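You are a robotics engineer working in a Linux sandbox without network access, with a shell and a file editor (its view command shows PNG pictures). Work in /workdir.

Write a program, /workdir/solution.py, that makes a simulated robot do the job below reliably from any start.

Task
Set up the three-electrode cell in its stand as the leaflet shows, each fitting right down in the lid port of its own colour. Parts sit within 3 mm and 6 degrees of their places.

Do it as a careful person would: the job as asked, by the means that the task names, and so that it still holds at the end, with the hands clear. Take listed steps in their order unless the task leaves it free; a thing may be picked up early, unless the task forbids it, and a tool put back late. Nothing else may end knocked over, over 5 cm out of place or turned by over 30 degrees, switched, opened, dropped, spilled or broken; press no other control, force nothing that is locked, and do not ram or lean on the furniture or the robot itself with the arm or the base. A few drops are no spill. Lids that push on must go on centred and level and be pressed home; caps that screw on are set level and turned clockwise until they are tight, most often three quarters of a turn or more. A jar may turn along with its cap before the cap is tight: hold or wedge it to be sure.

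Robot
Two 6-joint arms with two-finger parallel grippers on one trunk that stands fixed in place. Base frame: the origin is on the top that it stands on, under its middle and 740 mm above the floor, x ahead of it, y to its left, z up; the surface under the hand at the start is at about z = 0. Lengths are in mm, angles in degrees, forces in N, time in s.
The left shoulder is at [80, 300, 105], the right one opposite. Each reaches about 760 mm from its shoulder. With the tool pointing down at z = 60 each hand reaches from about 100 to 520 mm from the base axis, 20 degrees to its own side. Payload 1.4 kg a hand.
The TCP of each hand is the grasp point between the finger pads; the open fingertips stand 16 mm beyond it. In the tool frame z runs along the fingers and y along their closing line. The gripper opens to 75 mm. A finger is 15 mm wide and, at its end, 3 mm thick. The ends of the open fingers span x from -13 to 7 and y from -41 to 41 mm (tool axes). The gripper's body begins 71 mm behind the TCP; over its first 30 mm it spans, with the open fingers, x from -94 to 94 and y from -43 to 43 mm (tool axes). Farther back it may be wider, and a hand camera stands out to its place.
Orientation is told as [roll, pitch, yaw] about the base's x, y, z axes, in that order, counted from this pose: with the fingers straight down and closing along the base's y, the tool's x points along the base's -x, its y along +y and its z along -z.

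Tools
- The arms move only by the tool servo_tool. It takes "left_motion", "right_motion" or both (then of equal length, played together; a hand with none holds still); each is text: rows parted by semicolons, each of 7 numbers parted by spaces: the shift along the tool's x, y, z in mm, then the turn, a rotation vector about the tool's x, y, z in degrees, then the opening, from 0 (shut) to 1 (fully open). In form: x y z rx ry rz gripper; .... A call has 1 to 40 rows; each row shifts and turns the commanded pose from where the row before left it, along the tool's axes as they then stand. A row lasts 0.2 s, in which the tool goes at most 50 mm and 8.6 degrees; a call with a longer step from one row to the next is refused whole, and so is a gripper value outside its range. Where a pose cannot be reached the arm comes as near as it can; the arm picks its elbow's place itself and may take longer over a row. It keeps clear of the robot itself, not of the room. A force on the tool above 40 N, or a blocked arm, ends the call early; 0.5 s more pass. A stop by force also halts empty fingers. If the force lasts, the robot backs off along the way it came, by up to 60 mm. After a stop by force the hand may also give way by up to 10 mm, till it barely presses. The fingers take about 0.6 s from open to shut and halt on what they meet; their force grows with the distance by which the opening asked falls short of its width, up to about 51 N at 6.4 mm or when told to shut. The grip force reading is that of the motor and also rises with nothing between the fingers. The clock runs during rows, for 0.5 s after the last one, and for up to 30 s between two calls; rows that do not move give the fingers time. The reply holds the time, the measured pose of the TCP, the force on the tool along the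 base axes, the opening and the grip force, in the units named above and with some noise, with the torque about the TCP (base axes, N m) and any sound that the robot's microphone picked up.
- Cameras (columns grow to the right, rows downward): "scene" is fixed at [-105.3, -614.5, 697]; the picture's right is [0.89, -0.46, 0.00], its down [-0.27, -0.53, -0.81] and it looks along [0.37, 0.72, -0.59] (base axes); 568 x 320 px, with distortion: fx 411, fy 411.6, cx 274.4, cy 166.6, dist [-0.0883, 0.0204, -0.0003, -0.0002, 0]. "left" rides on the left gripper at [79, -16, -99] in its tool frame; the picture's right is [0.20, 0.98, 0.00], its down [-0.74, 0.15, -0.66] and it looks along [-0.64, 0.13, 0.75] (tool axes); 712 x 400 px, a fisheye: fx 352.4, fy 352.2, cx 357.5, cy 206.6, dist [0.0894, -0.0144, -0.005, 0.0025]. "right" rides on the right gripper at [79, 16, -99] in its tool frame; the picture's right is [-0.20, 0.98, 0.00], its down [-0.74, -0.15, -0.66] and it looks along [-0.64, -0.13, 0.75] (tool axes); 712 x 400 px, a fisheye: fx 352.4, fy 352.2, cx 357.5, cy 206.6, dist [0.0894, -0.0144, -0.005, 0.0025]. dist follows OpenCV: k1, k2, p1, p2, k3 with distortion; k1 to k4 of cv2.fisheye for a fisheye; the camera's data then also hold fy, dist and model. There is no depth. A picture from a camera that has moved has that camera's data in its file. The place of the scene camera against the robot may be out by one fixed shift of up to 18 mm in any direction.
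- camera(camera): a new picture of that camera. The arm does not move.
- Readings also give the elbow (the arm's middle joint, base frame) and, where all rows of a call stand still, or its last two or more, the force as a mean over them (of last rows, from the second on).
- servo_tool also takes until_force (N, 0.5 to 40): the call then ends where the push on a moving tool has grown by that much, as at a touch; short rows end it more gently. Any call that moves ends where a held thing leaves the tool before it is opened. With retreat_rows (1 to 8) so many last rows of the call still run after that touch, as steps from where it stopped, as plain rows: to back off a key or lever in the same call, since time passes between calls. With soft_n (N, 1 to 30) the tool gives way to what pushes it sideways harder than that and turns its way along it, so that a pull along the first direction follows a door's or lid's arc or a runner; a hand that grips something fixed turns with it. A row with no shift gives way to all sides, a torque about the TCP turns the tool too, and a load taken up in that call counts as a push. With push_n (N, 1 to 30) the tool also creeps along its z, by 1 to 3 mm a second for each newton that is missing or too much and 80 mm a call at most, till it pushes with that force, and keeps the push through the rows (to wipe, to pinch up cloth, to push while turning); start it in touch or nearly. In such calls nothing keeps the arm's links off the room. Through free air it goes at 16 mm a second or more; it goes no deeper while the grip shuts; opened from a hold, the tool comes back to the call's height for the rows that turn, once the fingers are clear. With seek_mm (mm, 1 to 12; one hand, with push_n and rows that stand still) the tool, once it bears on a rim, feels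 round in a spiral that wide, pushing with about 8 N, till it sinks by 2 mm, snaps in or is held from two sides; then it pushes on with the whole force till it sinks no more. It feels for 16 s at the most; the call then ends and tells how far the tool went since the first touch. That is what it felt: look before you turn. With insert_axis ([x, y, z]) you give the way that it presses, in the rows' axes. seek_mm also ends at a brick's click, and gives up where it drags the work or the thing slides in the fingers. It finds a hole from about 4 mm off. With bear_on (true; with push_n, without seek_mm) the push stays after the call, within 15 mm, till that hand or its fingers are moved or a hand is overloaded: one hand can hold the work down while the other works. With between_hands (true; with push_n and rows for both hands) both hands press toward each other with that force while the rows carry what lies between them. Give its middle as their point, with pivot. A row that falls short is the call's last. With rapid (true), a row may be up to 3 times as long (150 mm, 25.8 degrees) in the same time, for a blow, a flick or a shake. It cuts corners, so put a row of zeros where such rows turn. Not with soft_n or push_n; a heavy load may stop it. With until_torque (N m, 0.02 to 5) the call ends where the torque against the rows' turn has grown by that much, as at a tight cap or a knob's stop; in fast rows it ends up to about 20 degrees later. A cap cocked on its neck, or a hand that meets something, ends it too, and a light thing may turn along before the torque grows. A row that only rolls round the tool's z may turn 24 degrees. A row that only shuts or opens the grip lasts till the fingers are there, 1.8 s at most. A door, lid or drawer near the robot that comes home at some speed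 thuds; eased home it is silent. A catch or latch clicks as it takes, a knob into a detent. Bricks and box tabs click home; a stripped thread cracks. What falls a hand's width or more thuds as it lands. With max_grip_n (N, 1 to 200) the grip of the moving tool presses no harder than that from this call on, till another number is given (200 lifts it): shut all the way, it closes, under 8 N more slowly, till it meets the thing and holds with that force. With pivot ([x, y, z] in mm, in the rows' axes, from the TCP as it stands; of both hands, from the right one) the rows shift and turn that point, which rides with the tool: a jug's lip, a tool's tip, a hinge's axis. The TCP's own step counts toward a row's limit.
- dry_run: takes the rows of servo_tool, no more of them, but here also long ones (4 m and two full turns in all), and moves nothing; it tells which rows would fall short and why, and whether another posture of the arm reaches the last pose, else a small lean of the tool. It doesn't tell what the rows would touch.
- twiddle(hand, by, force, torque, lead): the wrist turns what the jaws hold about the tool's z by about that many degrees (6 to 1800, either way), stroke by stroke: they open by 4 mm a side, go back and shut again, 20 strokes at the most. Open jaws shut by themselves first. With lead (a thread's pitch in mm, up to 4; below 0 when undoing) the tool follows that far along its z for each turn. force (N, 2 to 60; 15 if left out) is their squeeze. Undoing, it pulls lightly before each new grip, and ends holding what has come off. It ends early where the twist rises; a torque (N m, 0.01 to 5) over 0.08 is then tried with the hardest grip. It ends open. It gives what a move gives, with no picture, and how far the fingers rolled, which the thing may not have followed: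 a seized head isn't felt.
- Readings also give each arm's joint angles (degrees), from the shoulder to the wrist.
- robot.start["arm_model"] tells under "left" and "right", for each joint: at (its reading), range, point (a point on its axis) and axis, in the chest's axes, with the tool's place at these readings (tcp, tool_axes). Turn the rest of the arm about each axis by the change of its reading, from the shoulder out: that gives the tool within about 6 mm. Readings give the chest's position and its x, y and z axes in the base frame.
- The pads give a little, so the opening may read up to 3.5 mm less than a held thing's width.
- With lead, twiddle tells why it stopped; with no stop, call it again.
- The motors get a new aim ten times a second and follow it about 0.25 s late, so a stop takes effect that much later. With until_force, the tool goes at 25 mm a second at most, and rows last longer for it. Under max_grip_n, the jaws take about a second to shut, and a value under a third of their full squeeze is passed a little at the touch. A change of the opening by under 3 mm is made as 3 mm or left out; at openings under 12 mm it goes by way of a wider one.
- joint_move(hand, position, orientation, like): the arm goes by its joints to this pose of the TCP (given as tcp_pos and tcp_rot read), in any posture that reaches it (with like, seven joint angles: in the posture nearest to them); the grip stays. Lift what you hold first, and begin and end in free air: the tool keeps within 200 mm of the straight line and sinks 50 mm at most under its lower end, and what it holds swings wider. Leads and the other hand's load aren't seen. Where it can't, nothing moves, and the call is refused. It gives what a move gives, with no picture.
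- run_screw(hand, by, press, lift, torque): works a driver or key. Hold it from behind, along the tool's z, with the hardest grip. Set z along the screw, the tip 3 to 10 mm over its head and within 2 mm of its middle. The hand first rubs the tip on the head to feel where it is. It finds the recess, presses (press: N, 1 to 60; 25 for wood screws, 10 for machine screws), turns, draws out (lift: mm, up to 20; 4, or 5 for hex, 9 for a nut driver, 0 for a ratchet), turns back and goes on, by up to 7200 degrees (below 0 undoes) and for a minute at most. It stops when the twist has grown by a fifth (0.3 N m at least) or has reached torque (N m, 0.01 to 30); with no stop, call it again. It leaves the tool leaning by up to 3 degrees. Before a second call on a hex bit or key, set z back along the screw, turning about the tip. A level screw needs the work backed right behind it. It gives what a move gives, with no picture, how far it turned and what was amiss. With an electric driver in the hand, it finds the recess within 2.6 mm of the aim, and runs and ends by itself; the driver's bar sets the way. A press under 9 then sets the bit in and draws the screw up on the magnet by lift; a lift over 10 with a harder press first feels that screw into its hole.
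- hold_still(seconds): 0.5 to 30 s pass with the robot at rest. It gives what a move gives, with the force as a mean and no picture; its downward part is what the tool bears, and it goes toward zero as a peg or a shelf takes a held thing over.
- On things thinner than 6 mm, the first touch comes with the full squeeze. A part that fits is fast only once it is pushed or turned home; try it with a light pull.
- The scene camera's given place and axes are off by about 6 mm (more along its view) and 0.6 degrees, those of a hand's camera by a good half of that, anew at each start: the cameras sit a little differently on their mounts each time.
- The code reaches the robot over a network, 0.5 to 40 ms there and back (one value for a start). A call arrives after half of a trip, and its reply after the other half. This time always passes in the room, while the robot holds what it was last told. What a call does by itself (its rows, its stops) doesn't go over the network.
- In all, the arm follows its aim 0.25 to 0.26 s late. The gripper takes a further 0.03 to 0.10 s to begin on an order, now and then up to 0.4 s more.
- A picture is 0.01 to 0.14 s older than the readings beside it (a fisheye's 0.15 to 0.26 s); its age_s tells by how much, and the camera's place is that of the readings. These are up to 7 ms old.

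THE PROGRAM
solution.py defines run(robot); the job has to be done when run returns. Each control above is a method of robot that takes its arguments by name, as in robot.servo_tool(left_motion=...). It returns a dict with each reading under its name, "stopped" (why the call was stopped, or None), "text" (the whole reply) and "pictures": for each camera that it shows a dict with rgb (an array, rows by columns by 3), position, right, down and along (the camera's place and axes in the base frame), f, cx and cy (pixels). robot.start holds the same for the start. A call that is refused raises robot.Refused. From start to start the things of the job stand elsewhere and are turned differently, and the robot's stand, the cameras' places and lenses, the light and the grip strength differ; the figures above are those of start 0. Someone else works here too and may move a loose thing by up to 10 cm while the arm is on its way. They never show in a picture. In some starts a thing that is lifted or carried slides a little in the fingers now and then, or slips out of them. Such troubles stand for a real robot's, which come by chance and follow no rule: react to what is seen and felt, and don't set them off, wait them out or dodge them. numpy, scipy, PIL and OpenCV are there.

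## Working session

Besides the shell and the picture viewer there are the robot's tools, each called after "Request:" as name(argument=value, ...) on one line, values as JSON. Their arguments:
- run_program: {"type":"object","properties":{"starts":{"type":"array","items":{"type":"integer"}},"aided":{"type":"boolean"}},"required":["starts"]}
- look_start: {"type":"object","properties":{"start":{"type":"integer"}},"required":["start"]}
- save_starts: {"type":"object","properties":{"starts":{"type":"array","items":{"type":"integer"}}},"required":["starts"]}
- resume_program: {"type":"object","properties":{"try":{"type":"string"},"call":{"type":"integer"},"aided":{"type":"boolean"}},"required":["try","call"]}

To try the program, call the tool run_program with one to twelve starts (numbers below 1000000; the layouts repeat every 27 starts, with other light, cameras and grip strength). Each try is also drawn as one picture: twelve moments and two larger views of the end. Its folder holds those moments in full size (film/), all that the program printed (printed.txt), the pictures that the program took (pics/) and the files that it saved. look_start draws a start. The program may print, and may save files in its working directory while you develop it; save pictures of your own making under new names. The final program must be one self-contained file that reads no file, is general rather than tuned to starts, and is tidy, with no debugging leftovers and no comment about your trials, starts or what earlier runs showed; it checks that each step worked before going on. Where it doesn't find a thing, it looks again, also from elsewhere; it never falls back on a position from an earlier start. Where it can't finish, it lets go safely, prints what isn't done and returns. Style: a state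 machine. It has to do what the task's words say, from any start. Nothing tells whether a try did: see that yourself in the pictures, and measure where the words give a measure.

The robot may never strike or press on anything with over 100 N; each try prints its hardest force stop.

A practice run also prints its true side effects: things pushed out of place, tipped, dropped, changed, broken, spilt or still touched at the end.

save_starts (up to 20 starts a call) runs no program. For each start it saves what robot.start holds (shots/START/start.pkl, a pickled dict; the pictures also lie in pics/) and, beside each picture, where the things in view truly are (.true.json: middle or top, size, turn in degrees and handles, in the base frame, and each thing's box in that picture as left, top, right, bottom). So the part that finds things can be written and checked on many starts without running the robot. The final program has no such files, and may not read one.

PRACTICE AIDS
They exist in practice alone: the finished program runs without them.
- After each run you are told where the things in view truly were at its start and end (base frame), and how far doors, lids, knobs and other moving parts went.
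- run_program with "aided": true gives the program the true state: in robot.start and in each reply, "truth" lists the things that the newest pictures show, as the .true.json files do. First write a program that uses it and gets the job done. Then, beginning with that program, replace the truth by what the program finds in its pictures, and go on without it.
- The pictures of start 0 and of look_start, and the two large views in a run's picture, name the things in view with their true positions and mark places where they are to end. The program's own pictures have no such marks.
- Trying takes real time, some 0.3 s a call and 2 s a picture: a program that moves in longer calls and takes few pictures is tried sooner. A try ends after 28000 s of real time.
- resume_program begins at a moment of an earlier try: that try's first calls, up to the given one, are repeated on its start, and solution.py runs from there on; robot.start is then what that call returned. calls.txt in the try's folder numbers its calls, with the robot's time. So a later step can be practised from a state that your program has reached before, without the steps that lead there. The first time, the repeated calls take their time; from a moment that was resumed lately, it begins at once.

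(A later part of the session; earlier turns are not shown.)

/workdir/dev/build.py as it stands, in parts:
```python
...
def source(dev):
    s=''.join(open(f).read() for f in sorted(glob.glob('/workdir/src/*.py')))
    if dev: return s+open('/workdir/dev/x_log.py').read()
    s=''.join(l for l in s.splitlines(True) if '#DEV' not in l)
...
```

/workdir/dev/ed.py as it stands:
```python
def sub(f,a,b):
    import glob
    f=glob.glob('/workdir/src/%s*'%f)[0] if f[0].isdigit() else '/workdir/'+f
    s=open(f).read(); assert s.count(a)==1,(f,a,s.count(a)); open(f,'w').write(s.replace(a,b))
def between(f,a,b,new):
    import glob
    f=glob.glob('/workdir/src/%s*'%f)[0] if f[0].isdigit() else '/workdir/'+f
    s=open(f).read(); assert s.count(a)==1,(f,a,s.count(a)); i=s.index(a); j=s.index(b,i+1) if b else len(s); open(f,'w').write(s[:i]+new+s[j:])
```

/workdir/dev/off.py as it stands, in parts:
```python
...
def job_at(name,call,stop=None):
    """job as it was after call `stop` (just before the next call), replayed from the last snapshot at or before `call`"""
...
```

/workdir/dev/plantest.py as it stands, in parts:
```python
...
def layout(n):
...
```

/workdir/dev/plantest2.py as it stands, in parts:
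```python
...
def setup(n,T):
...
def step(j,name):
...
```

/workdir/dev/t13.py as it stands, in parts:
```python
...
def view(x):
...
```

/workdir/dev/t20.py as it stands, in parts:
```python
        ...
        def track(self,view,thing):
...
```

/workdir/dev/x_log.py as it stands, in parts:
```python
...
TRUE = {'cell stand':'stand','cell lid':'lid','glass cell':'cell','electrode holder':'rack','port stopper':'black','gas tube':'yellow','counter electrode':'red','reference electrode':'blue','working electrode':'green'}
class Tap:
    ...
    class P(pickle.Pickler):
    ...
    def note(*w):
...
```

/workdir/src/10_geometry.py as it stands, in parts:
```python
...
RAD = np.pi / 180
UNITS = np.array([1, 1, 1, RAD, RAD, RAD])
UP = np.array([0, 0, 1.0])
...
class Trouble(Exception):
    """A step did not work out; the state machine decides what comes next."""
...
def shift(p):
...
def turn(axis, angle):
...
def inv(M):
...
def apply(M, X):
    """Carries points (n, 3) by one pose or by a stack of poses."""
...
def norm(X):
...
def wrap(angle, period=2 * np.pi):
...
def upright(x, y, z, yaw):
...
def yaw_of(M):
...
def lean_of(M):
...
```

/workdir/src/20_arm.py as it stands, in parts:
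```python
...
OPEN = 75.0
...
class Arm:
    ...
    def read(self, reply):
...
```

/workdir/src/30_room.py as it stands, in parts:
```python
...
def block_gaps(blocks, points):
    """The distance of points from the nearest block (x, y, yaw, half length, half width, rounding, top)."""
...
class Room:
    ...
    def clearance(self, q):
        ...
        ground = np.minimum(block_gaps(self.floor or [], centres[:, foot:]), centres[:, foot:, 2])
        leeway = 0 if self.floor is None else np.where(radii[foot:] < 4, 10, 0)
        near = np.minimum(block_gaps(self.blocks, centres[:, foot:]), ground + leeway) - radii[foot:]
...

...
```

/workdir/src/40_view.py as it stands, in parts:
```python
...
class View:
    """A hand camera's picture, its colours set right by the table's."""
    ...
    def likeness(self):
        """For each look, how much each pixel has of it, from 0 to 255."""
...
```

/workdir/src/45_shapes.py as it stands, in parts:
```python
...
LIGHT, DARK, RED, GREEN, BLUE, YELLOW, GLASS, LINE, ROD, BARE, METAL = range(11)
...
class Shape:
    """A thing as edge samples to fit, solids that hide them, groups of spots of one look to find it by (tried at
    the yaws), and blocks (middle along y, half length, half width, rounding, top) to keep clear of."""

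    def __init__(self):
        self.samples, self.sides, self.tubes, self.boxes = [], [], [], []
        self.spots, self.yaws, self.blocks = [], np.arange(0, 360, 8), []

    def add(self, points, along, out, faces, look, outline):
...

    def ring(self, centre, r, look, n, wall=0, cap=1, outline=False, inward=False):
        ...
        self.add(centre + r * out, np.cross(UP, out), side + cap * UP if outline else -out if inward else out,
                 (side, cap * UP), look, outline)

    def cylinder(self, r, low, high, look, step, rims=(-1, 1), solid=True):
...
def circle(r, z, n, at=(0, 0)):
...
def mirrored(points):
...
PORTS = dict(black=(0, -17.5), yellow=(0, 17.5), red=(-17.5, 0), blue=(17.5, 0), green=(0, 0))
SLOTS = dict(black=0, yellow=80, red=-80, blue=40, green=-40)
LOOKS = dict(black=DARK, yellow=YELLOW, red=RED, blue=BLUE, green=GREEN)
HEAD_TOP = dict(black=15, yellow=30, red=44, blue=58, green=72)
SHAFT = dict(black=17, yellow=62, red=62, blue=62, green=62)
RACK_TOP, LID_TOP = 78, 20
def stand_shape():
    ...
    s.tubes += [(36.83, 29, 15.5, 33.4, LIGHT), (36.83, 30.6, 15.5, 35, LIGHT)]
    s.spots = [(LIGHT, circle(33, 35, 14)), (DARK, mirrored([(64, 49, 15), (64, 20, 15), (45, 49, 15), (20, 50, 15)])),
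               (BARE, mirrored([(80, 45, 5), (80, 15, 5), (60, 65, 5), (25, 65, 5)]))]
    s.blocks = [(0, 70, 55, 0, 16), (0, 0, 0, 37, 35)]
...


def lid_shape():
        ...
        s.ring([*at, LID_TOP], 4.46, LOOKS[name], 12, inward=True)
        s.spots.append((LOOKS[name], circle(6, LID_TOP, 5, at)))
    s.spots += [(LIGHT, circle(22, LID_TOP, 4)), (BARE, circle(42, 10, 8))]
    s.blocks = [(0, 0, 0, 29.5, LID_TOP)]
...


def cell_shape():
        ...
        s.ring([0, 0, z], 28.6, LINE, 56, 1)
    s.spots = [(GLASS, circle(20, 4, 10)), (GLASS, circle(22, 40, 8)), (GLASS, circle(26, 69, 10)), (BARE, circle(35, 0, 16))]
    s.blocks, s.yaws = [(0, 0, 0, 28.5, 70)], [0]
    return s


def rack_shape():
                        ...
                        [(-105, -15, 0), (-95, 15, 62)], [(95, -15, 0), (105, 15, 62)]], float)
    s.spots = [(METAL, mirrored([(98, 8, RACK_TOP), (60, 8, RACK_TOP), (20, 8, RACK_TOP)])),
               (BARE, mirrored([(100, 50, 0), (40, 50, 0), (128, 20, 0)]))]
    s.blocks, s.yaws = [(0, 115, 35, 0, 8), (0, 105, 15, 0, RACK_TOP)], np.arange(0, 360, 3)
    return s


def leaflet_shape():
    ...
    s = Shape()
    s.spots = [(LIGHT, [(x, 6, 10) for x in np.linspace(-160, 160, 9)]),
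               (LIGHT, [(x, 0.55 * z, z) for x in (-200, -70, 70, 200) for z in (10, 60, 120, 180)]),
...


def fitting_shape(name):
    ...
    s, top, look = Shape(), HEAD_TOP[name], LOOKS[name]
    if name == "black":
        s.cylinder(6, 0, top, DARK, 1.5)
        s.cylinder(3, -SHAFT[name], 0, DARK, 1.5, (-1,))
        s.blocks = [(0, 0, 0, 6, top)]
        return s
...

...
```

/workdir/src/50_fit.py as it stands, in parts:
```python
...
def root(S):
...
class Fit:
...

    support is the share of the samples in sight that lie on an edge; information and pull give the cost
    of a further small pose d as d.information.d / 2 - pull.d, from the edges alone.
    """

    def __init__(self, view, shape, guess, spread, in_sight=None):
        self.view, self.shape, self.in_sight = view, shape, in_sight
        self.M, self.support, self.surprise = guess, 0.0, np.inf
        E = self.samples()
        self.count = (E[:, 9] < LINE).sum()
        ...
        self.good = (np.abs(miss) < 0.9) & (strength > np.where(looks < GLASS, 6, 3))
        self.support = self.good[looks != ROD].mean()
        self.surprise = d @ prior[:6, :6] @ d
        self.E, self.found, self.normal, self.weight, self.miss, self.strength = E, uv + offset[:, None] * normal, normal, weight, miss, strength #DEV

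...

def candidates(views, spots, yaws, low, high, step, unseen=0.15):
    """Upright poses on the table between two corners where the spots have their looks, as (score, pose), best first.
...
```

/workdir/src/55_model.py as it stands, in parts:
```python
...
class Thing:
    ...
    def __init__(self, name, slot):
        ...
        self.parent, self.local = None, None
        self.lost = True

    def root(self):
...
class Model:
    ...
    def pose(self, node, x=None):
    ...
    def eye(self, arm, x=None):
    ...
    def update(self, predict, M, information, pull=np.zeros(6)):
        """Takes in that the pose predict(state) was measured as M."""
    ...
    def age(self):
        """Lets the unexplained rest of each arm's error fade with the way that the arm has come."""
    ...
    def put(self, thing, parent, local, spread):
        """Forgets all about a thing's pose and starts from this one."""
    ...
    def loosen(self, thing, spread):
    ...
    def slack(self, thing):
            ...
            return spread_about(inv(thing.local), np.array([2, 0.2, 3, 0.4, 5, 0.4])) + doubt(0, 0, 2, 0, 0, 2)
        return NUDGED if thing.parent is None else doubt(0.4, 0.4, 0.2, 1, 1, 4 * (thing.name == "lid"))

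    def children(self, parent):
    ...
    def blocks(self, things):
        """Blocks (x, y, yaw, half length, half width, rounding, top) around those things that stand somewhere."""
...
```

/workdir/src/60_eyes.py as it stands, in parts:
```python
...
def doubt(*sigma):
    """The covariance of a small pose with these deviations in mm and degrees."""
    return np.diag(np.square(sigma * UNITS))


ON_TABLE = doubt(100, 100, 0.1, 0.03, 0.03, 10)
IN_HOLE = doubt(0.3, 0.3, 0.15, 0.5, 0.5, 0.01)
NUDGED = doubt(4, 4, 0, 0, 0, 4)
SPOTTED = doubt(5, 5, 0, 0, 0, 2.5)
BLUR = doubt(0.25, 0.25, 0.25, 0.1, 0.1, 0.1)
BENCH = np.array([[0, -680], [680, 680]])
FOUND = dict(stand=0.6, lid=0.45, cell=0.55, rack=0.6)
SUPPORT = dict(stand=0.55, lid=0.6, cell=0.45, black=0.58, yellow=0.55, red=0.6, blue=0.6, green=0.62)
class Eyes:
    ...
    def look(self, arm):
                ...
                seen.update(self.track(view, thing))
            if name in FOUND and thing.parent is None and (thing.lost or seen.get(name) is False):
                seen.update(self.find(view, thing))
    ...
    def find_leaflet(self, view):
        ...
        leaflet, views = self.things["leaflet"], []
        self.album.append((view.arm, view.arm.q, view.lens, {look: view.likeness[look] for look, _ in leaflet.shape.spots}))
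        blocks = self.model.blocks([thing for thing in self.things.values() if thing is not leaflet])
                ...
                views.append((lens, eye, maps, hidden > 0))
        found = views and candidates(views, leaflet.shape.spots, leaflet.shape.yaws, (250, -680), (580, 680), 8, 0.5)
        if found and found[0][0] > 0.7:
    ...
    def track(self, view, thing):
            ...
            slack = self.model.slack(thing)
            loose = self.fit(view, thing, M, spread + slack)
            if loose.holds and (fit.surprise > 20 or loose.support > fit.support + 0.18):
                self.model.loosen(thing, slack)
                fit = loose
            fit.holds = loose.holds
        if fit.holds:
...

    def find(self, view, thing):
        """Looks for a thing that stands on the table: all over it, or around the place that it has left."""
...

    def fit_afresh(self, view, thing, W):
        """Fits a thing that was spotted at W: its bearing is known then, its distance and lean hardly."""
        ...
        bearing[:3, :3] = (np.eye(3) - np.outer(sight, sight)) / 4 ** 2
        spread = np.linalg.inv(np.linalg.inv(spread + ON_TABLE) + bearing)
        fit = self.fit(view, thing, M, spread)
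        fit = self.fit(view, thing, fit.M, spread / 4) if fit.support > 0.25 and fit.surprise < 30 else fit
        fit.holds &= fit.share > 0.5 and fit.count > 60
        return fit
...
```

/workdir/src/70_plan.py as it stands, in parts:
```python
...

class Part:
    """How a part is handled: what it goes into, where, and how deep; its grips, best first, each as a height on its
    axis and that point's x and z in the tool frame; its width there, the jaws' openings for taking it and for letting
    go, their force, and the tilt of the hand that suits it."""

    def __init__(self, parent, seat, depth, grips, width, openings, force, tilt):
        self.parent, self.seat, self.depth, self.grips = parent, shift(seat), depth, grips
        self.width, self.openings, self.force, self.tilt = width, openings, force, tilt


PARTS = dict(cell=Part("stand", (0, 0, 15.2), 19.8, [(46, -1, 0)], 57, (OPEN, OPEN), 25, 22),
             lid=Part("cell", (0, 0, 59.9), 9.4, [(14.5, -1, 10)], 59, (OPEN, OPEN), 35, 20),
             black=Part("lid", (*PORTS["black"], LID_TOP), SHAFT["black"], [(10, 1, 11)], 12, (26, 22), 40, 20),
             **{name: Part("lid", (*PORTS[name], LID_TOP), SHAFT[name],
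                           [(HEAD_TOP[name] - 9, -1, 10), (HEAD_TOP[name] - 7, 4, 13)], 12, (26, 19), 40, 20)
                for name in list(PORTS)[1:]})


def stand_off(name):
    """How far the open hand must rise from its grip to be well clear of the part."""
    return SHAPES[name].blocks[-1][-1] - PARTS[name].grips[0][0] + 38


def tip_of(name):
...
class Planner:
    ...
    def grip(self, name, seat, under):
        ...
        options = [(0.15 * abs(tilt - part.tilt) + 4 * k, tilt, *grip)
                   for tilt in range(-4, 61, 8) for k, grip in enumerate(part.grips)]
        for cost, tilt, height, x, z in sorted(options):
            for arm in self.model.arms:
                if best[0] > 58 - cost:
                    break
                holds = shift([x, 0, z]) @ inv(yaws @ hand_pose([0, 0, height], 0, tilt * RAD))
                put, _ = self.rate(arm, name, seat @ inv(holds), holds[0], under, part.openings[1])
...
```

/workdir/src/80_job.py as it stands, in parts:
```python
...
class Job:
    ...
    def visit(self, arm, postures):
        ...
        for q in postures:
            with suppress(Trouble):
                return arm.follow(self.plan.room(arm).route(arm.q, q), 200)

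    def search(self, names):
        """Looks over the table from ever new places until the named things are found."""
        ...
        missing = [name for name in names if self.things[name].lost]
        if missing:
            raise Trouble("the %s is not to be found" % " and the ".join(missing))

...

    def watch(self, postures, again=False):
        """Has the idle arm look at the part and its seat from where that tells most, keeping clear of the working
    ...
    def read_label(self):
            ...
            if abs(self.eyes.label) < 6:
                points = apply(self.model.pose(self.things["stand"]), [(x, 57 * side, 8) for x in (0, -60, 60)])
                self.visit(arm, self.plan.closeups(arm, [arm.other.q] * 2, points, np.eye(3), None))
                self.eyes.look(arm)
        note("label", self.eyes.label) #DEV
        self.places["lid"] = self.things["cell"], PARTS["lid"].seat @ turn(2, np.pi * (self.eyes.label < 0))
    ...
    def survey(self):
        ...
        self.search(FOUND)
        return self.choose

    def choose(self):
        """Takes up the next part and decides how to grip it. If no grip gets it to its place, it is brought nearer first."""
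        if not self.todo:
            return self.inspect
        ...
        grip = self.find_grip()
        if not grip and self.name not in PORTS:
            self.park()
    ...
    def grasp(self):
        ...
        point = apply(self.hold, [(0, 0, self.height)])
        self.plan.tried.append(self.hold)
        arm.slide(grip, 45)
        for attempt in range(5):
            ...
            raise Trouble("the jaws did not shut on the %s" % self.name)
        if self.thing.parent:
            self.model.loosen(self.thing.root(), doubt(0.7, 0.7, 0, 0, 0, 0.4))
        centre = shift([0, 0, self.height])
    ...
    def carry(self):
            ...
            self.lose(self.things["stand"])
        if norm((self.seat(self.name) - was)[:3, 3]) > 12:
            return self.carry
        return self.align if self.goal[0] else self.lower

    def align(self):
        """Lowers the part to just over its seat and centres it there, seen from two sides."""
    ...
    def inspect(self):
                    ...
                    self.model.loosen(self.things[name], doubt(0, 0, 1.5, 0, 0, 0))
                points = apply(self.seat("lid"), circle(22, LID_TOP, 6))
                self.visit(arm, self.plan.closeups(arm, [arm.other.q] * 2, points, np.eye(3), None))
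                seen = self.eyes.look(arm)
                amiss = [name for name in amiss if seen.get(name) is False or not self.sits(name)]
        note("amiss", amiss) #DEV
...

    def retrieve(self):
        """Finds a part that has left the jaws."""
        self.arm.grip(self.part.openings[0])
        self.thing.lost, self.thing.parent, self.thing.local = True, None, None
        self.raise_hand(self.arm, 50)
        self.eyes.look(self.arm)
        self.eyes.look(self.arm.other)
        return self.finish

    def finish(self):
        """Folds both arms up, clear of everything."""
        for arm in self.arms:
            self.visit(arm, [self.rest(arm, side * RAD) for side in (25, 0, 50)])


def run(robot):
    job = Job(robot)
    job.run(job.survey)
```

```bash
cd /workdir; cp -r src /tmp/src_022; python3 - <<'E'
import sys; sys.path.insert(0,'dev')
from ed import *
# room: fingertips may come close to the floor but not go into it
sub('30',"leeway = 0 if self.floor is None else np.where(radii[foot:] < 4, 10, 0)","leeway = 0 if self.floor is None else np.where(radii[foot:] < np.minimum(ground, 4), 10, 0)")
# shapes
sub('45','''    """A thing as edge samples to fit, solids that hide them, groups of spots of one look to find it by (tried at
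    the yaws), and blocks (middle along y, half length, half width, rounding, top) to keep clear of."""

    def __init__(self):
        self.samples, self.sides, self.tubes, self.boxes = [], [], [], []
        self.spots, self.yaws, self.blocks = [], np.arange(0, 360, 8), []
''','''    """A thing as edge samples to fit, solids that hide them, stances to find it in, and blocks (middle along y,
    half length, half width, rounding, top) to keep clear of."""

    def __init__(self):
        self.samples, self.sides, self.tubes, self.boxes, self.stances, self.blocks = [], [], [], [], [], []

    def stands(self, spots, yaws=range(0, 360, 8), poses=(np.eye(4),)):
        """A way to rest on the table: groups of spots of one look, to be tried at the yaws, and the poses that the
        thing may have among them."""
        self.stances.append((spots, yaws, poses))

    def lies(self, look, length, r, lean):
        """Lying on its side, either way round; so much of its length has the look."""
        along = np.linspace(-0.4, 0.4, 5) * length
        spots = [(look, [(x, y, r) for x in along for y in (-0.4 * r, 0.4 * r)]),
                 (BARE, [(x, y, r) for x in along for y in (-1.4 * r - 5, 1.4 * r + 5)])]
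        self.stands(spots, range(0, 180, 8), upright(0, 0, r, [0, np.pi]) @ turn(1, lean * RAD) @ shift([0, 0, -length / 2]))
''')
sub('45',"""                 (side, cap * UP), look, outline)""","""                 (side, side if look == LINE else cap * UP), look, outline)""")
sub('45',"""    s.spots = [(LIGHT, circle(33, 35, 14)), (DARK, mirrored([(64, 49, 15), (64, 20, 15), (45, 49, 15), (20, 50, 15)])),
               (BARE, mirrored([(80, 45, 5), (80, 15, 5), (60, 65, 5), (25, 65, 5)]))]""","""    s.stands([(LIGHT, circle(33, 35, 14)), (DARK, mirrored([(64, 49, 15), (64, 20, 15), (45, 49, 15), (20, 50, 15)])),
              (BARE, mirrored([(80, 45, 5), (80, 15, 5), (60, 65, 5), (25, 65, 5)]))])""")
sub('45',"""        s.spots.append((LOOKS[name], circle(6, LID_TOP, 5, at)))
    s.spots += [(LIGHT, circle(22, LID_TOP, 4)), (BARE, circle(42, 10, 8))]""","""    s.stands([(LOOKS[name], circle(6, LID_TOP, 5, at)) for name, at in PORTS.items()]
             + [(LIGHT, circle(22, LID_TOP, 4)), (BARE, circle(42, 10, 8))])""")
sub('45',"""    s.spots = [(GLASS, circle(20, 4, 10)), (GLASS, circle(22, 40, 8)), (GLASS, circle(26, 69, 10)), (BARE, circle(35, 0, 16))]
    s.blocks, s.yaws = [(0, 0, 0, 28.5, 70)], [0]""","""    s.stands([(GLASS, circle(20, 4, 10)), (GLASS, circle(22, 40, 8)), (GLASS, circle(26, 69, 10)), (BARE, circle(35, 0, 16))], [0])
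    s.lies(GLASS, 70, 28.5, 90)
    s.blocks = [(0, 0, 0, 28.5, 70)]""")
sub('45',"""    s.spots = [(METAL, mirrored([(98, 8, RACK_TOP), (60, 8, RACK_TOP), (20, 8, RACK_TOP)])),
               (BARE, mirrored([(100, 50, 0), (40, 50, 0), (128, 20, 0)]))]
    s.blocks, s.yaws = [(0, 115, 35, 0, 8), (0, 105, 15, 0, RACK_TOP)], np.arange(0, 360, 3)""","""    s.stands([(METAL, mirrored([(98, 8, RACK_TOP), (60, 8, RACK_TOP), (20, 8, RACK_TOP)])),
              (BARE, mirrored([(100, 50, 0), (40, 50, 0), (128, 20, 0)]))], range(0, 360, 3))
    s.blocks = [(0, 115, 35, 0, 8), (0, 105, 15, 0, RACK_TOP)]""")
between('45',"    s.spots = [(LIGHT, [(x, 6, 10)","    return s","""    s.stands([(LIGHT, [(x, 6, 10) for x in np.linspace(-160, 160, 9)]),
              (LIGHT, [(x, 0.55 * z, z) for x in (-200, -70, 70, 200) for z in (10, 60, 120, 180)]),
              (DARK, [(x, 0.55 * z, z) for x in (140, 193) for z in (35, 55, 75)]),
              (BARE, [(x, -14, 0) for x in np.linspace(-200, 200, 11)]),
              (BARE, [(x, y, 0) for x in (-226, 226) for y in (-5, 5)])], range(-170, -10, 3))
    s.blocks = [(97 + 0.27 * z, 230, 97 - 0.27 * z, 5, z + 45) for z in range(0, 265, 45)]
""")
sub('45',"""    if name == "black":
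        s.cylinder(6, 0, top, DARK, 1.5)
        s.cylinder(3, -SHAFT[name], 0, DARK, 1.5, (-1,))
""","""    s.lies(look, top, 6, 88.5)
    if name == "black":
        s.cylinder(6, 0, top, DARK, 1.5)
        s.cylinder(3, -SHAFT[name], 0, DARK, 1.5, (-1,))
        s.stands([(DARK, [(0, 0, z) for z in (8, 20, 25, 30)]), (BARE, circle(15, 25, 8))], [0], [shift(SHAFT[name] * UP)])
""")
# model
sub('55',"        self.lost = True\n","        self.lost, self.fell = True, False\n")
sub('55',"""        return NUDGED if thing.parent is None else doubt""","""        if thing.parent is None:
            return resting(thing.local, NUDGED)
        return doubt""")
# eyes
sub('60','''    return np.diag(np.square(sigma * UNITS))
''','''    return np.diag(np.square(sigma * UNITS))


def resting(M, spread):
    """The covariance, in its own axes, of a thing that rests at M and has the covariance spread along the table."""
    R = np.kron(np.eye(2), M[:3, :3])
    return R.T @ (spread + doubt(0, 0, 0.5, 1.5, 1.5, 0) * (M[2, 3] > 1)) @ R
''')
sub('60',"FOUND = dict(stand=0.6, lid=0.45, cell=0.55, rack=0.6)","FOUND = dict(stand=0.6, lid=0.45, cell=0.55, rack=0.6, **dict.fromkeys(PORTS, 0.6))")
sub('60',"""        self.album.append((view.arm, view.arm.q, view.lens, {look: view.likeness[look] for look, _ in leaflet.shape.spots}))""","""        spots, yaws, _ = leaflet.shape.stances[0]
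        self.album.append((view.arm, view.arm.q, view.lens, {look: view.likeness[look] for look, _ in spots}))""")
sub('60',"candidates(views, leaflet.shape.spots, leaflet.shape.yaws,","candidates(views, spots, yaws,")
between('60',"            loose = self.fit(view, thing, M, spread + slack)\n","            fit.holds = loose.holds","""            loose, slid = self.fit(view, thing, M, spread + slack), 0
            for slide in (15, 30) if thing.name == "cell" and isinstance(thing.parent, Arm) else ():
                lower = self.fit(view, thing, M @ shift(-slide * UP), spread + slack)
                if lower.holds and lower.support > max(0.55, loose.support + 0.1):
                    loose, slid = lower, slide
            if loose.holds and (slid or fit.surprise > 20 or loose.support > fit.support + 0.18):
                thing.local = thing.local @ shift(-slid * UP)
                self.model.loosen(thing, slack)
                fit = loose
""")
between('60',"    def find(self, view, thing):","    def fit_afresh",'''    def spot(self, view, thing):
        """Poses at which a thing may rest on the table: all over it, or around the place that it has left."""
        was = None if thing.local is None else self.model.pose(thing)
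        region = BENCH if thing.lost else was[:2, 3] + [[-140], [140]]
        heads = [(LOOKS[n], [(SLOTS[n], 0, RACK_TOP + k * HEAD_TOP[n]) for k in (0.3, 0.6, 0.85)])
                 for n in self.model.children(thing) if thing.name == "rack"]
        picture = view.lens, self.model.eye(view.arm), view.likeness, view.lens.hidden
        for spots, yaws, poses in thing.shape.stances[:None if thing.fell else 1]:
            for score, W in candidates([picture], spots + heads, yaws, *region, 3):
                if thing.name == "stand" and was is not None and abs(wrap(yaw_of(W) - yaw_of(was))) > np.pi / 2:
                    W = W @ turn(2, np.pi)
                if score > FOUND[thing.name] and not self.crowded(thing, W):
                    yield from W @ np.array(poses)

    def find(self, view, thing):
        """Looks for a thing on the table and takes the pose that fits best."""
        if thing.name == "rack":
            return self.find_rack(view, thing)
        fits = [(self.fit_afresh(view, thing, W), W) for W in self.spot(view, thing)]
        fits = sorted([pair for pair in fits if pair[0].holds], key=lambda pair: -pair[0].support)
        if thing.fell: note("      found", [(round(f.support, 2), f.count, W[:3, 3].round(), W[:3, 2].round(1)) for f, W in fits]) #DEV
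        if not fits:
            return {}
        fit, W = fits[0]
        if thing.lost or not self.agrees(view, thing, fit):
            self.model.put(thing, None, W, resting(W, ON_TABLE))
        return self.take_in(view, thing, fit)

    def find_rack(self, view, rack):
        """The rack is known by the fittings in it."""
        for W in list(self.spot(view, rack)):
            saved, M = self.model.save(), inv(self.model.eye(view.arm)) @ W
            self.model.put(rack, None, W, ON_TABLE)
            self.model.update(self.sighting(view, rack), M, np.linalg.pinv(SPOTTED))
            seen = self.track(view, rack)
            if seen.get("rack"):
                return seen
            self.model.restore(saved)
        return {}

''')
sub('60',"np.linalg.inv(spread + ON_TABLE) + bearing","np.linalg.inv(spread + resting(W, ON_TABLE)) + bearing")
sub('60',"fit.share > 0.5 and fit.count > 60","fit.share > 0.5 and fit.count > (30 if thing.name in PORTS else 60)")
E
cd dev; cat > t21.py <<'E'
# fallen parts: candidates and their fits against the truth
from off import *
import sys
def trial(run,name,c0,calls):
    globals()['print']=lambda *a:None
    j,r=job_at(run,c0); t=j.things[name]
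    for x in j.things.values(): x.fell=False
    t.fell=True; t.lost=True; t.parent=None
    for c in calls:
        n,kw,rep=r.log[c-1]
        if n!='camera': continue
        arm=[a for a in j.arms if a.side==kw['camera']][0]
        for a in j.arms: a.read([x[2] for x in r.log[:c] if a.side+'_tcp_pos' in x[2]][-1])
        T=[x for x in rep.get('truth') or [] if TRUE.get(x['name'])==name]
        j.model.age(); v=View(rep['pictures'][arm.side],arm)
        for k in ('stand','lid','rack'):
            if k!=name: j.eyes.track(v,j.things[k])
        t.lost=True; line='@%d %s '%(c,[int(u) for u in T[0]['centre']] if T else '')
        for W in j.eyes.spot(v,t):
            f=j.eyes.fit_afresh(v,t,W); M=j.model.eye(arm)@f.M
            if f.support>0.3: line+='| %s%.2f n%d %s %d'%('*'*int(f.holds),f.support,f.count,M[:2,3].round(),np.arctan2(M[1,2],M[0,2])/RAD if lean_of(M)>1 else 999)
        sys.stdout.write(line+'\n')
if __name__=='__main__':
    a=sys.argv; trial(a[1],a[2],int(a[3]),range(int(a[4]),int(a[5])))
E
grep -n "retrieve\|look" ../runs/023_start2003/notes.txt | tail -4;  grep -n "retrieve\|look" ../runs/023_start2008/notes.txt | tail -4;  grep -n "retrieve\|look" ../runs/023_start2009/notes.txt | tail -4; python3 t21.py 023_start2005 cell 136 137 200 2>&1 | cut -c1-220 | head -50
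```

```text
254:127    look r lid+ gre+ red+ rac+ bla+ yel+
255:128    look l sta+ lid+ cel+ bla+ yel+
260:130    look r gre+ blu+ red+ rac+
272:134 -- retrieve red
124:69    look r gre+ blu+ bla+ rac+
138:77 -- retrieve black
140:80    look r gre+ blu+ yel+ rac+
141:81    look l sta+ lid+ cel+
224:128    look r blu+ yel+ rac+
240:140 -- retrieve yellow
242:143    look r gre+ blu+ rac+
243:144    look l sta+ lid+ red+ rac+ cel+ bla+
-- approach cell
@138 [261, -95, 28] | 0.42 n77 [648. 110.] 9
@140 [261, -95, 28] | 0.57 n47 [ 246. -110.] 43| *0.48 n76 [647. 103.] 18| 0.53 n48 [656. 110.] 9| 0.50 n47 [ 778. -107.] 75
@144 [261, -95, 28] | 0.30 n217 [ 548. -648.] 999| *0.88 n77 [ 237. -118.] 44
@146 [261, -95, 28] | 0.37 n233 [ 234. -121.] 44| *0.85 n77 [287. -69.] -135| 0.39 n34 [ 339. -487.] -119
@148 [261, -95, 28] 
@150 [261, -95, 28] 
@152 [261, -95, 28] | *0.59 n233 [ 238. -117.] 44| *0.69 n77 [287. -69.] -135
@154 [261, -95, 28] | *0.58 n63 [620. 231.] 90| 0.35 n234 [615. 305.] -86| 0.30 n76 [456. 396.] 0
@156 [261, -95, 28] 
@158 [261, -95, 28] 
@160 [261, -95, 28] | 0.33 n139 [306. -44.] -131| 0.35 n75 [574. 170.] 97| 0.33 n234 [609. 285.] -69
@162 [261, -95, 28] | 0.95 n46 [ 238. -118.] 44| 0.39 n121 [278. -79.] -136| 0.33 n122 [ 469. -265.] 86| 0.34 n77 [ 459. -171.] -72
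@164 [261, -95, 28] 
@166 [261, -95, 28] | 0.34 n76 [600. 287.] -5| 0.38 n76 [572. 238.] -93
@168 [261, -95, 28] | 0.39 n50 [ 311. -552.] 61
@170 [261, -95, 28] 
@174 [261, -95, 28] | 0.39 n76 [611. 107.] 20| 0.31 n76 [578. 177.] 92| *0.66 n76 [625. 185.] 94| 0.41 n234 [618. 268.] -82
@176 [261, -95, 28] | *0.61 n75 [ 241. -116.] 44| 0.33 n193 [285. -73.] -136
@178 [261, -95, 28] 
@180 [261, -95, 28] | *0.54 n77 [ 242. -114.] 44| *0.51 n233 [288. -70.] -135| 0.38 n48 [208. 385.] -6| 0.57 n18 [263. 390.] -177
@182 [261, -95, 28] | 0.49 n43 [468. 391.] 0| 0.58 n68 [421. 391.] 0
@184 [261, -95, 28] 
@186 [261, -95, 28] 
@188 [261, -95, 28] 
@190 [261, -95, 28] | 0.89 n77 [ 238. -118.] 44| 0.36 n76 [627. 109.] 4| 0.36 n76 [630. 109.] 4
@192 [261, -95, 28] 
@194 [261, -95, 28] | *0.46 n121 [621. 177.] 93| 0.55 n76 [613. 246.] -86| 0.44 n74 [619. 196.] 97| 0.64 n46 [608. 269.] -85| 0.59 n76 [615. 242.] 91| *0.55 n82 [622. 308.] -84
@196 [261, -95, 28] | 0.33 n55 [271. -98.] 999| *0.62 n77 [623. 233.] 91| 0.35 n121 [614. 304.] -86| 0.37 n35 [548. 397.] 0| 0.73 n38 [287. -72.] -136
@198 [261, -95, 28] | 0.30 n122 [ 482. -410.] 91| 0.48 n46 [ 477. -338.] -85
```

```bash
cd /workdir; python3 - <<'E'
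import sys; sys.path.insert(0,'dev')
from ed import *
sub('50',"        self.M, self.support, self.surprise = guess, 0.0, np.inf\n","        self.M, self.support, self.lines, self.surprise = guess, 0.0, 0.0, np.inf\n")
sub('50',"        self.support = self.good[looks != ROD].mean()\n","        self.support = self.good[looks != ROD].mean()\n        self.lines = self.good[looks == LINE].sum() / max((looks == LINE).sum(), 30)\n")
sub('50',"support is the share of the samples in sight that lie on an edge; information and pull give the cost\n    of a further","support is the share of the samples in sight that lie on an edge, and lines the same for thin lines alone;\n    information and pull give the cost of a further")
sub('dev/t21.py',"'| %s%.2f n%d %s %d'%('*'*int(f.holds),f.support,","'| %s%.2f/%.2f n%d %s %d'%('*'*int(f.holds),f.support,f.lines,")
E
cd dev; (python3 t21.py 023_start2005 cell 136 137 328 2>&1 | python3 -c "
import sys,re
for l in sys.stdin:
    p=l.strip().split('|'); k=[x for x in p[1:] if float(re.search(r'/([\d.]+)',x).group(1))>0.45]
    if k: print(p[0][:5],'|'.join(k))
" > /tmp/a.txt) & (python3 t21.py 023_start2008 black 79 80 82;python3 t21.py 023_start2009 yellow 142 143 145) 2>&1 | cut -c1-300; wait; cat /tmp/a.txt
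```

```text
-- retrieve black
@80 [302, -435, 16] 
@81 [302, -435, 16] | 0.56/0.00 n62 [ 319. -461.] 127| *0.78/0.00 n68 [ 311. -447.] -63| *0.97/0.00 n71 [ 306. -437.] 999| 0.30/0.00 n63 [  54. -206.] 999
-- retrieve yellow
@143 [356, -461, 5] | *0.63/0.00 n65 [ 359. -499.] 82| *0.97/0.00 n65 [ 363. -469.] -97
@144 [356, -461, 5] | *0.91/0.00 n57 [ 359. -503.] 82| *0.95/0.00 n58 [ 364. -470.] -97
@140   0.57/0.58 n47 [ 246. -110.] 43
@144   *0.88/0.84 n77 [ 237. -118.] 44
@146   *0.85/0.69 n77 [287. -69.] -135
@152   *0.59/0.99 n233 [ 238. -117.] 44| *0.69/0.71 n77 [287. -69.] -135
@160   0.33/0.48 n234 [609. 285.] -69
@162   0.95/1.00 n46 [ 238. -118.] 44
@174   *0.66/0.56 n76 [625. 185.] 94
@176   *0.61/0.47 n75 [ 241. -116.] 44
@180   *0.51/0.69 n233 [288. -70.] -135
@190   0.89/0.99 n77 [ 238. -118.] 44
@196   0.73/0.47 n38 [287. -72.] -136
@221   *0.93/0.92 n76 [ 238. -118.] 43| 0.60/0.53 n69 [639. 111.] 5| 0.40/0.47 n169 [715. 118.] -174
@223   *0.63/0.51 n76 [619. 204.] 93| *0.64/0.51 n76 [619. 193.] 91| 0.63/0.56 n33 [ 282. -108.] 134| 0.66/0.53 n69 [245. -69.] -46
@225   *0.75/0.64 n76 [288. -69.] -136| 0.41/0.56 n234 [ 247. -117.] 55| *0.75/0.64 n76 [288. -70.] -136| *0.75/0.64 n76 [288. -69.] -136
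@231   *0.91/1.00 n74 [ 239. -118.] 44| *0.71/0.79 n122 [288. -70.] -135| *0.49/0.48 n76 [ 483. -340.] -84
@253   *0.59/1.00 n202 [ 238. -118.] 44
@255   *0.55/1.00 n211 [ 239. -119.] 44| *0.71/0.74 n74 [288. -70.] -135
@269   0.91/0.80 n57 [287. -69.] -135
@281   *0.86/0.85 n77 [ 238. -118.] 43| *0.56/0.69 n233 [287. -70.] -135| 0.50/0.46 n76 [622. 111.] 5
@297   *0.82/0.76 n77 [287. -70.] -135
@320   *0.63/0.93 n233 [ 238. -118.] 44| *0.75/0.63 n77 [288. -70.] -136
```

```bash
cd /workdir; python3 - <<'E'
import sys; sys.path.insert(0,'dev')
from ed import *
sub('50',"self.M, self.support, self.lines, self.surprise","self.M, self.support, self.faint, self.surprise")
sub('50',"self.lines = self.good[looks == LINE].sum() / max((looks == LINE).sum(), 30)","self.faint = self.good[looks >= LINE].sum() / max((looks >= LINE).sum(), 20)")
between('50',"    support is the share","    \"\"\"\n\n    def __init__(self, view, shape","""    support is the share of the samples in sight that lie on an edge, and faint the same for lines and rods alone.
    information and pull give the cost of a further small pose d as d.information.d / 2 - pull.d, from the edges alone.
""")
sub('dev/t21.py',"f.lines","f.faint")
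sub('60',"key=lambda pair: -pair[0].support)","key=lambda pair: -pair[0].support - pair[0].faint)")
sub('60',"(round(f.support, 2), f.count,","(round(f.support, 2), round(f.faint, 2), f.count,")
sub('60',"""        fit.holds &= fit.share > 0.5 and fit.count > (30 if thing.name in PORTS else 60)
""","""        if thing.name in PORTS:
            fit.holds &= fit.share > 0.5 and fit.count > 30 and fit.support > 0.8
        elif lean_of(W) > 1:
            fit.holds &= fit.faint > 0.83  # Only its graduation tells which end of a lying cell is open.
        else:
            fit.holds &= fit.share > 0.5 and fit.count > 60
""")
sub('60',"if name in FOUND and thing.parent is None and (thing.lost or seen.get(name) is False):","if thing.parent is None and (thing.lost or thing.fell or seen.get(name) is False):")
# planner
between('70',"class Part:","def stand_off",'''class Part:
    """How a part is handled: what it goes into, where, and how deep; its grips, best first, each as a height on its
    axis and that point's x and z in the tool frame, and those for when it lies on its side; its width there, the jaws'
    openings for taking it and for letting go, their force, and the tilt of the hand that suits it."""

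    def __init__(self, parent, seat, depth, grips, side_grips, width, openings, force, tilt):
        self.parent, self.seat, self.depth, self.grips, self.side_grips = parent, shift(seat), depth, grips, side_grips
        self.width, self.openings, self.force, self.tilt = width, openings, force, tilt


def fitting_part(name):
    top = HEAD_TOP[name]
    grips, opening = ([(10, 1, 11)], 22) if name == "black" else ([(top - 9, -1, 10), (top - 7, 4, 13)], 19)
    side_grips = [(top - 4, x, 12.5) for x in (-3, 4)]
    return Part("lid", (*PORTS[name], LID_TOP), SHAFT[name], grips, side_grips, 12, (26, opening), 40, 20)


PARTS = dict(cell=Part("stand", (0, 0, 15.2), 19.8, [(46, -1, 0)], [(46, -1, 0)], 57, (OPEN, OPEN), 25, 22),
             lid=Part("cell", (0, 0, 59.9), 9.4, [(14.5, -1, 10)], [], 59, (OPEN, OPEN), 35, 20),
             **{name: fitting_part(name) for name in PORTS})


''')
sub('70',"""                   for tilt in range(-4, 61, 8) for k, grip in enumerate(part.grips)]
""","""                   for tilt in range(-4, 61, 8) for k, grip in enumerate(part.grips)]
        if lean_of(W) > 1:
            yaws = turn(2, [0, np.pi])
            options = [(0.1 * tilt + 2 * (side < 0), side * tilt, *grip)
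                       for tilt in range(36, 85, 6) for side in (1, -1) for grip in part.side_grips]
""")
# job
sub('80',"""        if missing:
            raise Trouble("the %s is not to be found\"""","""        if missing:
            self.setbacks += 3
            raise Trouble("the %s is not to be found\"""")
sub('80',"""    def watch(self, postures, again=False):""",'''    def examine(self, arm, points):
        """Has an arm look at some points from close by."""
        self.visit(arm, self.plan.closeups(arm, [arm.other.q] * 2, points, np.eye(3), None))
        return self.eyes.look(arm)

    def watch(self, postures, again=False):''')
sub('80',"""                points = apply(self.model.pose(self.things["stand"]), [(x, 57 * side, 8) for x in (0, -60, 60)])
                self.visit(arm, self.plan.closeups(arm, [arm.other.q] * 2, points, np.eye(3), None))
                self.eyes.look(arm)
""","""                self.examine(arm, apply(self.model.pose(self.things["stand"]), [(x, 57 * side, 8) for x in (0, -60, 60)]))
""")
sub('80',"""                points = apply(self.seat("lid"), circle(22, LID_TOP, 6))
                self.visit(arm, self.plan.closeups(arm, [arm.other.q] * 2, points, np.eye(3), None))
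                seen = self.eyes.look(arm)
""","""                seen = self.examine(arm, apply(self.seat("lid"), circle(22, LID_TOP, 6)))
""")
sub('80',"if not grip and self.name not in PORTS:","""if not grip and self.thing.parent is not self.things["rack"]:""")
sub('80',"""                    return self.choose
        if not seen.get(self.name):
            self.lose(self.thing.root())
        return self.grasp
""","""                    raise Trouble("the %s has moved" % self.name)
        self.plan.tried.append(self.hold)
        if seen.get(self.name):
            return self.grasp
        if self.thing.parent is None or not seen.get(self.thing.root().name):
            self.lose(self.thing.root())
        self.setbacks += 1
        return self.retrieve
""")
sub('80',"""        self.plan.tried.append(self.hold)
        arm.slide(grip, 45)""","""        arm.slide(grip, 45)""")
sub('80',"""        if self.thing.parent:
            self.model.loosen(self.thing.root()""","""        self.thing.fell = False
        if self.thing.parent:
            self.model.loosen(self.thing.root()""")
sub('80',"""        if norm((self.seat(self.name) - was)[:3, 3]) > 12:
            return self.carry
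""","""        if norm((self.seat(self.name) - was)[:3, 3]) > 12:
            raise Trouble("the place for the %s has moved" % self.name)
        if not (self.parking or seen.get(self.name)):
            raise Trouble("the %s does not show in the jaws" % self.name)
""")
between('80',"    def retrieve(self):","    def finish",'''    def retrieve(self):
        """Looks for a missing part in its slot and in its seat. If it is in neither, it is sought on the table."""
        arm, thing = self.arm, self.thing
        below = upright(*self.model.pose(thing)[:2, 3], 0, 0)
        self.model.put(thing, None, below, NUDGED)
        thing.lost = thing.fell = True
        arm.grip(self.part.openings[0])
        self.raise_hand(arm, 25)
        for self.goal in filter(None, (self.slots.get(self.name), self.places[self.name])):
            for watcher in arm, arm.other:
                self.set_down()
                seen = self.examine(watcher, apply(self.seat(self.name), circle(8, self.part.grips[0][0], 4))).get(self.name)
                if seen:
                    thing.fell = False
                    return self.choose if self.parking else self.check
                if seen is False:
                    break
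        self.model.put(thing, None, below, NUDGED)
        self.lose(thing)

''')
E
python3 - <<'E'
import glob,re
# how often is the held part not seen in carry?
for f in sorted(glob.glob('/workdir/runs/02[123]*/notes.txt')):
    L=open(f).read().split('\n'); st=None; out=[]
    for l in L:
        w=l.split()
        if len(w)>2 and w[1]=='--':
            if st and st[0]=='carry' and len(looks)>=2 and not any(st[1][:3]+'+' in x for x in looks): out.append((w[0],st[1]))
            st=(w[2],w[3]); looks=[]
        elif len(w)>1 and w[1]=='look': looks.append(l)
    if out: print(f,out)
E
cd dev; (python3 t21.py 023_start2008 black 79 80 82;python3 t21.py 023_start2009 yellow 142 143 145) 2>&1 | cut -c1-300; sed -n 1,60p plantest2.py
```

```text
/workdir/runs/023_start2004/notes.txt [('28', 'cell'), ('64', 'cell'), ('100', 'cell')]
/workdir/runs/023_start2005/notes.txt [('23', 'cell'), ('41', 'cell'), ('77', 'cell'), ('113', 'cell'), ('131', 'cell')]
-- retrieve black
@80 [302, -435, 16] 
@81 [302, -435, 16] | 0.56/0.00 n62 [ 319. -461.] 127| 0.78/0.00 n68 [ 311. -447.] -63| *0.97/0.00 n70 [ 306. -437.] 999
-- retrieve yellow
@143 [356, -461, 5] | 0.60/0.08 n65 [ 359. -499.] 82| *0.97/0.45 n65 [ 363. -469.] -98
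@144 [356, -461, 5] | *0.91/0.50 n57 [ 359. -503.] 83| *0.95/1.00 n58 [ 364. -470.] -97
# random moves of a thing; can the plan still be made?
from plantest import *
def setup(n,T):
    j=Job(Fake(shot(n if n!=14 else 41))); m=j.model; j.eyes.label=1
    for k in ('stand','cell','lid','rack','leaflet'): m.put(j.things[k],None,tpose(T[k])@shift([0,-96*(k=='leaflet'),0]),IN_HOLE)
    return j
def step(j,name):
    m=j.model; th=j.things[name]; j.name=name; out=''
    for leg in range(3):
        j.goal=j.places[name]; g=j.find_grip()
        if not g and name not in PORTS: j.park(); g=j.find_grip(); out+='P(%d,%d)'%tuple(j.goal[1][:2,3])
        if not g: out+='FAIL'; continue
        arm,hold,height,rise=g; m.put(th,arm,hold,IN_HOLE); j.twist,r2=j.plan.setting(arm,name,j.seat(name),j.goal[0])
        if j.twist is None: out+='NOSET'; j.twist=np.eye(4)
        out+='%s%.0f'%(arm.side[0],180-lean_of(hold)/RAD); j.set_down()
        if not j.parking: return out
    return out
if __name__=='__main__':
  rng=np.random.default_rng(int(sys.argv[1])); what=sys.argv[2]
  for n in map(int,sys.argv[3:]):
    line=''; t0=time.time()
    for rep in range(3):
        T=layout(n); j=setup(n,T); th=j.things[what]
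        for _ in range(100):
            a=rng.uniform(0,7); W=shift([*(rng.uniform(70,100)*np.array([np.cos(a),np.sin(a)])),0])@th.local@turn(2,rng.uniform(-.5,.5))
            rad=dict(stand=90,rack=60).get(what,30)
            pts=apply(W,[(0,0,0)]+([(-90,0,0),(90,0,0)] if what=='rack' else []))
            if block_gaps(j.model.blocks([t for t in j.things.values() if t.root() is not th]),pts).min()>rad+20 and min(norm(pts-b).min() for b in (np.zeros(3),j.arms[0].base,j.arms[1].base))>70+rad: break
        j.model.put(th,None,W,IN_HOLE); line+=' | (%d,%d)'%tuple(W[:2,3])
        for name in PARTS:
            if name==what or what=='stand' or what=='rack' and name in PORTS: line+=' '+step(j,name)
            else: j.model.put(j.things[name],*j.places[name],IN_HOLE)
            if name==what: break
    print(n,what,line,'%.0fs'%(time.time()-t0),flush=True)
```

```bash
cd /workdir; python3 - <<'E'
import sys; sys.path.insert(0,'dev')
from ed import *
sub('80',"""        arm.grip(self.part.openings[0])
        self.raise_hand(arm, 25)
        for self.goal""","""        with suppress(Trouble):
            arm.grip(self.part.openings[0])
            self.raise_hand(arm, 25)
        for self.goal""")
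sub('dev/plantest2.py',"if not g and name not in PORTS:","if not g and th.parent is not j.things['rack']:")
sub('dev/plantest2.py',"out+='P(%d,%d)'%tuple(j.goal[1][:2,3])","out+='P'")
sub('dev/plantest2.py',"180-lean_of(hold)/RAD)","(180-lean_of(hold)/RAD)*np.sign(hold[0,2]*-1))")
E
cd dev; cat > plantest3.py <<'E'
# lying parts; can the plan be made?
from plantest2 import *
rng=np.random.default_rng(int(sys.argv[1]))
for n in map(int,sys.argv[2:]):
    line=''; t0=time.time()
    for what in ('cell','black','red','green'):
        T=layout(n); j=setup(n,T); th=j.things[what]; a=j.model.pose(th)[:3,3]; b=j.model.pose(j.things['stand'])[:3,3]
        for name in PARTS:
            if name==what: break
            j.model.put(j.things[name],*j.places[name],IN_HOLE)
        for _ in range(1000):
            p=(a+rng.uniform()*(b-a)+rng.normal(0,30,3))*[1,1,0]; W=upright(*p,rng.uniform(0,7))@th.shape.stances[what=='cell'][2][0]
            pts=apply(W,[(0,0,0),(0,0,-SHAFT.get(what,0)),(0,0,HEAD_TOP.get(what,70))])*[1,1,0]
            if block_gaps(j.model.blocks([t for t in j.things.values() if t is not th]),pts).min()>(35 if what=='cell' else 12): break
        j.model.put(th,None,W,IN_HOLE); line+=' | %s(%d,%d) gap %d '%(what[:3],*W[:2,3],block_gaps(j.model.blocks([t for t in j.things.values() if t is not th]),pts[2]))+step(j,what)
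    print(n,line,'%.0fs'%(time.time()-t0),flush=True)
E
(python3 plantest3.py 1 0 1 2 3 4 5 6 7 > /tmp/a.txt 2>&1) & python3 plantest3.py 2 8 9 10 11 12 13 15 16 > /tmp/b.txt 2>&1; wait; cat /tmp/a.txt /tmp/b.txt | cut -c1-200
```

```text
0  | cel(286,276) gap 50 PFAILPFAILPFAIL | bla(210,9) gap 29 l-42 | red(181,91) gap 38 r78 | gre(189,79) gap 42 r84 4s
1  | cel(430,274) gap 78 PFAILPFAILPFAIL | bla(204,127) gap 23 PFAILPFAILPFAIL | red(393,122) gap 18 PFAILPFAILPFAIL | gre(233,154) gap 26 PFAILPFAILPFAIL 13s
2  | cel(201,287) gap 102 PFAILPFAILPFAIL | bla(135,84) gap 49 PFAILPFAILPFAIL | red(262,60) gap 29 Pl78l20 | gre(114,125) gap 48 r78 8s
3  | cel(398,284) gap 46 Pl-42l20 | bla(239,134) gap 32 PFAILPFAILPFAIL | red(194,268) gap 13 PFAILPFAILPFAIL | gre(230,287) gap 36 PFAILPFAILPFAIL 10s
4  | cel(285,-108) gap 107 l66 | bla(262,-340) gap 19 r-42 | red(307,-327) gap 29 PFAILPFAILPFAIL | gre(270,-307) gap 42 Pr78r36 6s
5  | cel(363,-180) gap 44 r-42 | bla(201,-416) gap 30 PFAILPFAILPFAIL | red(234,-456) gap 23 PFAILPFAILPFAIL | gre(325,-389) gap 27 Pr-48r52 8s
6  | cel(203,-176) gap 98 Pl60r20 | bla(243,-383) gap 20 PFAILPFAILPFAIL | red(340,-448) gap 41 PFAILPFAILPFAIL | gre(212,-443) gap 29 PFAILPFAILPFAIL 8s
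7  | cel(269,-51) gap 101 r-54 | bla(252,-357) gap 27 PFAILPFAILPFAIL | red(202,-337) gap 53 PFAILPFAILPFAIL | gre(160,-454) gap 20 PFAILPFAILPFAIL 9s
8  | cel(372,-236) gap 49 r-36 | bla(219,-335) gap 20 PFAILPFAILPFAIL | red(225,-334) gap 47 PFAILPFAILPFAIL | gre(241,-316) gap 41 PFAILPFAILPFAIL 8s
9  | cel(152,327) gap 60 PFAILPFAILPFAIL | bla(185,139) gap 30 PFAILPFAILPFAIL | red(141,141) gap 31 PFAILPFAILPFAIL | gre(176,144) gap 32 PFAILPFAILPFAIL 9s
10  | cel(181,-195) gap 59 PFAILPFAILPFAIL | bla(319,-416) gap 54 PFAILPFAILPFAIL | red(311,-438) gap 38 Pr-54r28 | gre(255,-394) gap 60 PFAILPFAILPFAIL 7s
11  | cel(215,-278) gap 84 PFAILPFAILPr54 | bla(333,-349) gap 37 PFAILPFAILPFAIL | red(214,-372) gap 52 PFAILPFAILPFAIL | gre(303,-347) gap 53 PFAILPFAILPFAIL 9s
12  | cel(276,-122) gap 65 PFAILPFAILPFAIL | bla(326,-439) gap 45 PFAILPFAILPFAIL | red(238,-430) gap 16 PFAILPFAILPFAIL | gre(338,-454) gap 21 PFAILPFAILPFAIL 12s
13  | cel(262,177) gap 54 PFAILPFAILPFAIL | bla(190,-74) gap 28 PFAILPFAILPFAIL | red(265,28) gap 42 r72 | gre(191,-71) gap 32 r84 10s
15  | cel(268,286) gap 51 PFAILPFAILPFAIL | bla(193,55) gap 38 r60 | red(128,42) gap 40 r84 | gre(149,60) gap 25 r84 5s
16  | cel(310,-189) gap 55 PFAILPFAILPFAIL | bla(309,-388) gap 16 PFAILPFAILPFAIL | red(153,-403) gap 26 PFAILPFAILPFAIL | gre(149,-418) gap 14 PFAILPFAILPFAIL 9s
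```

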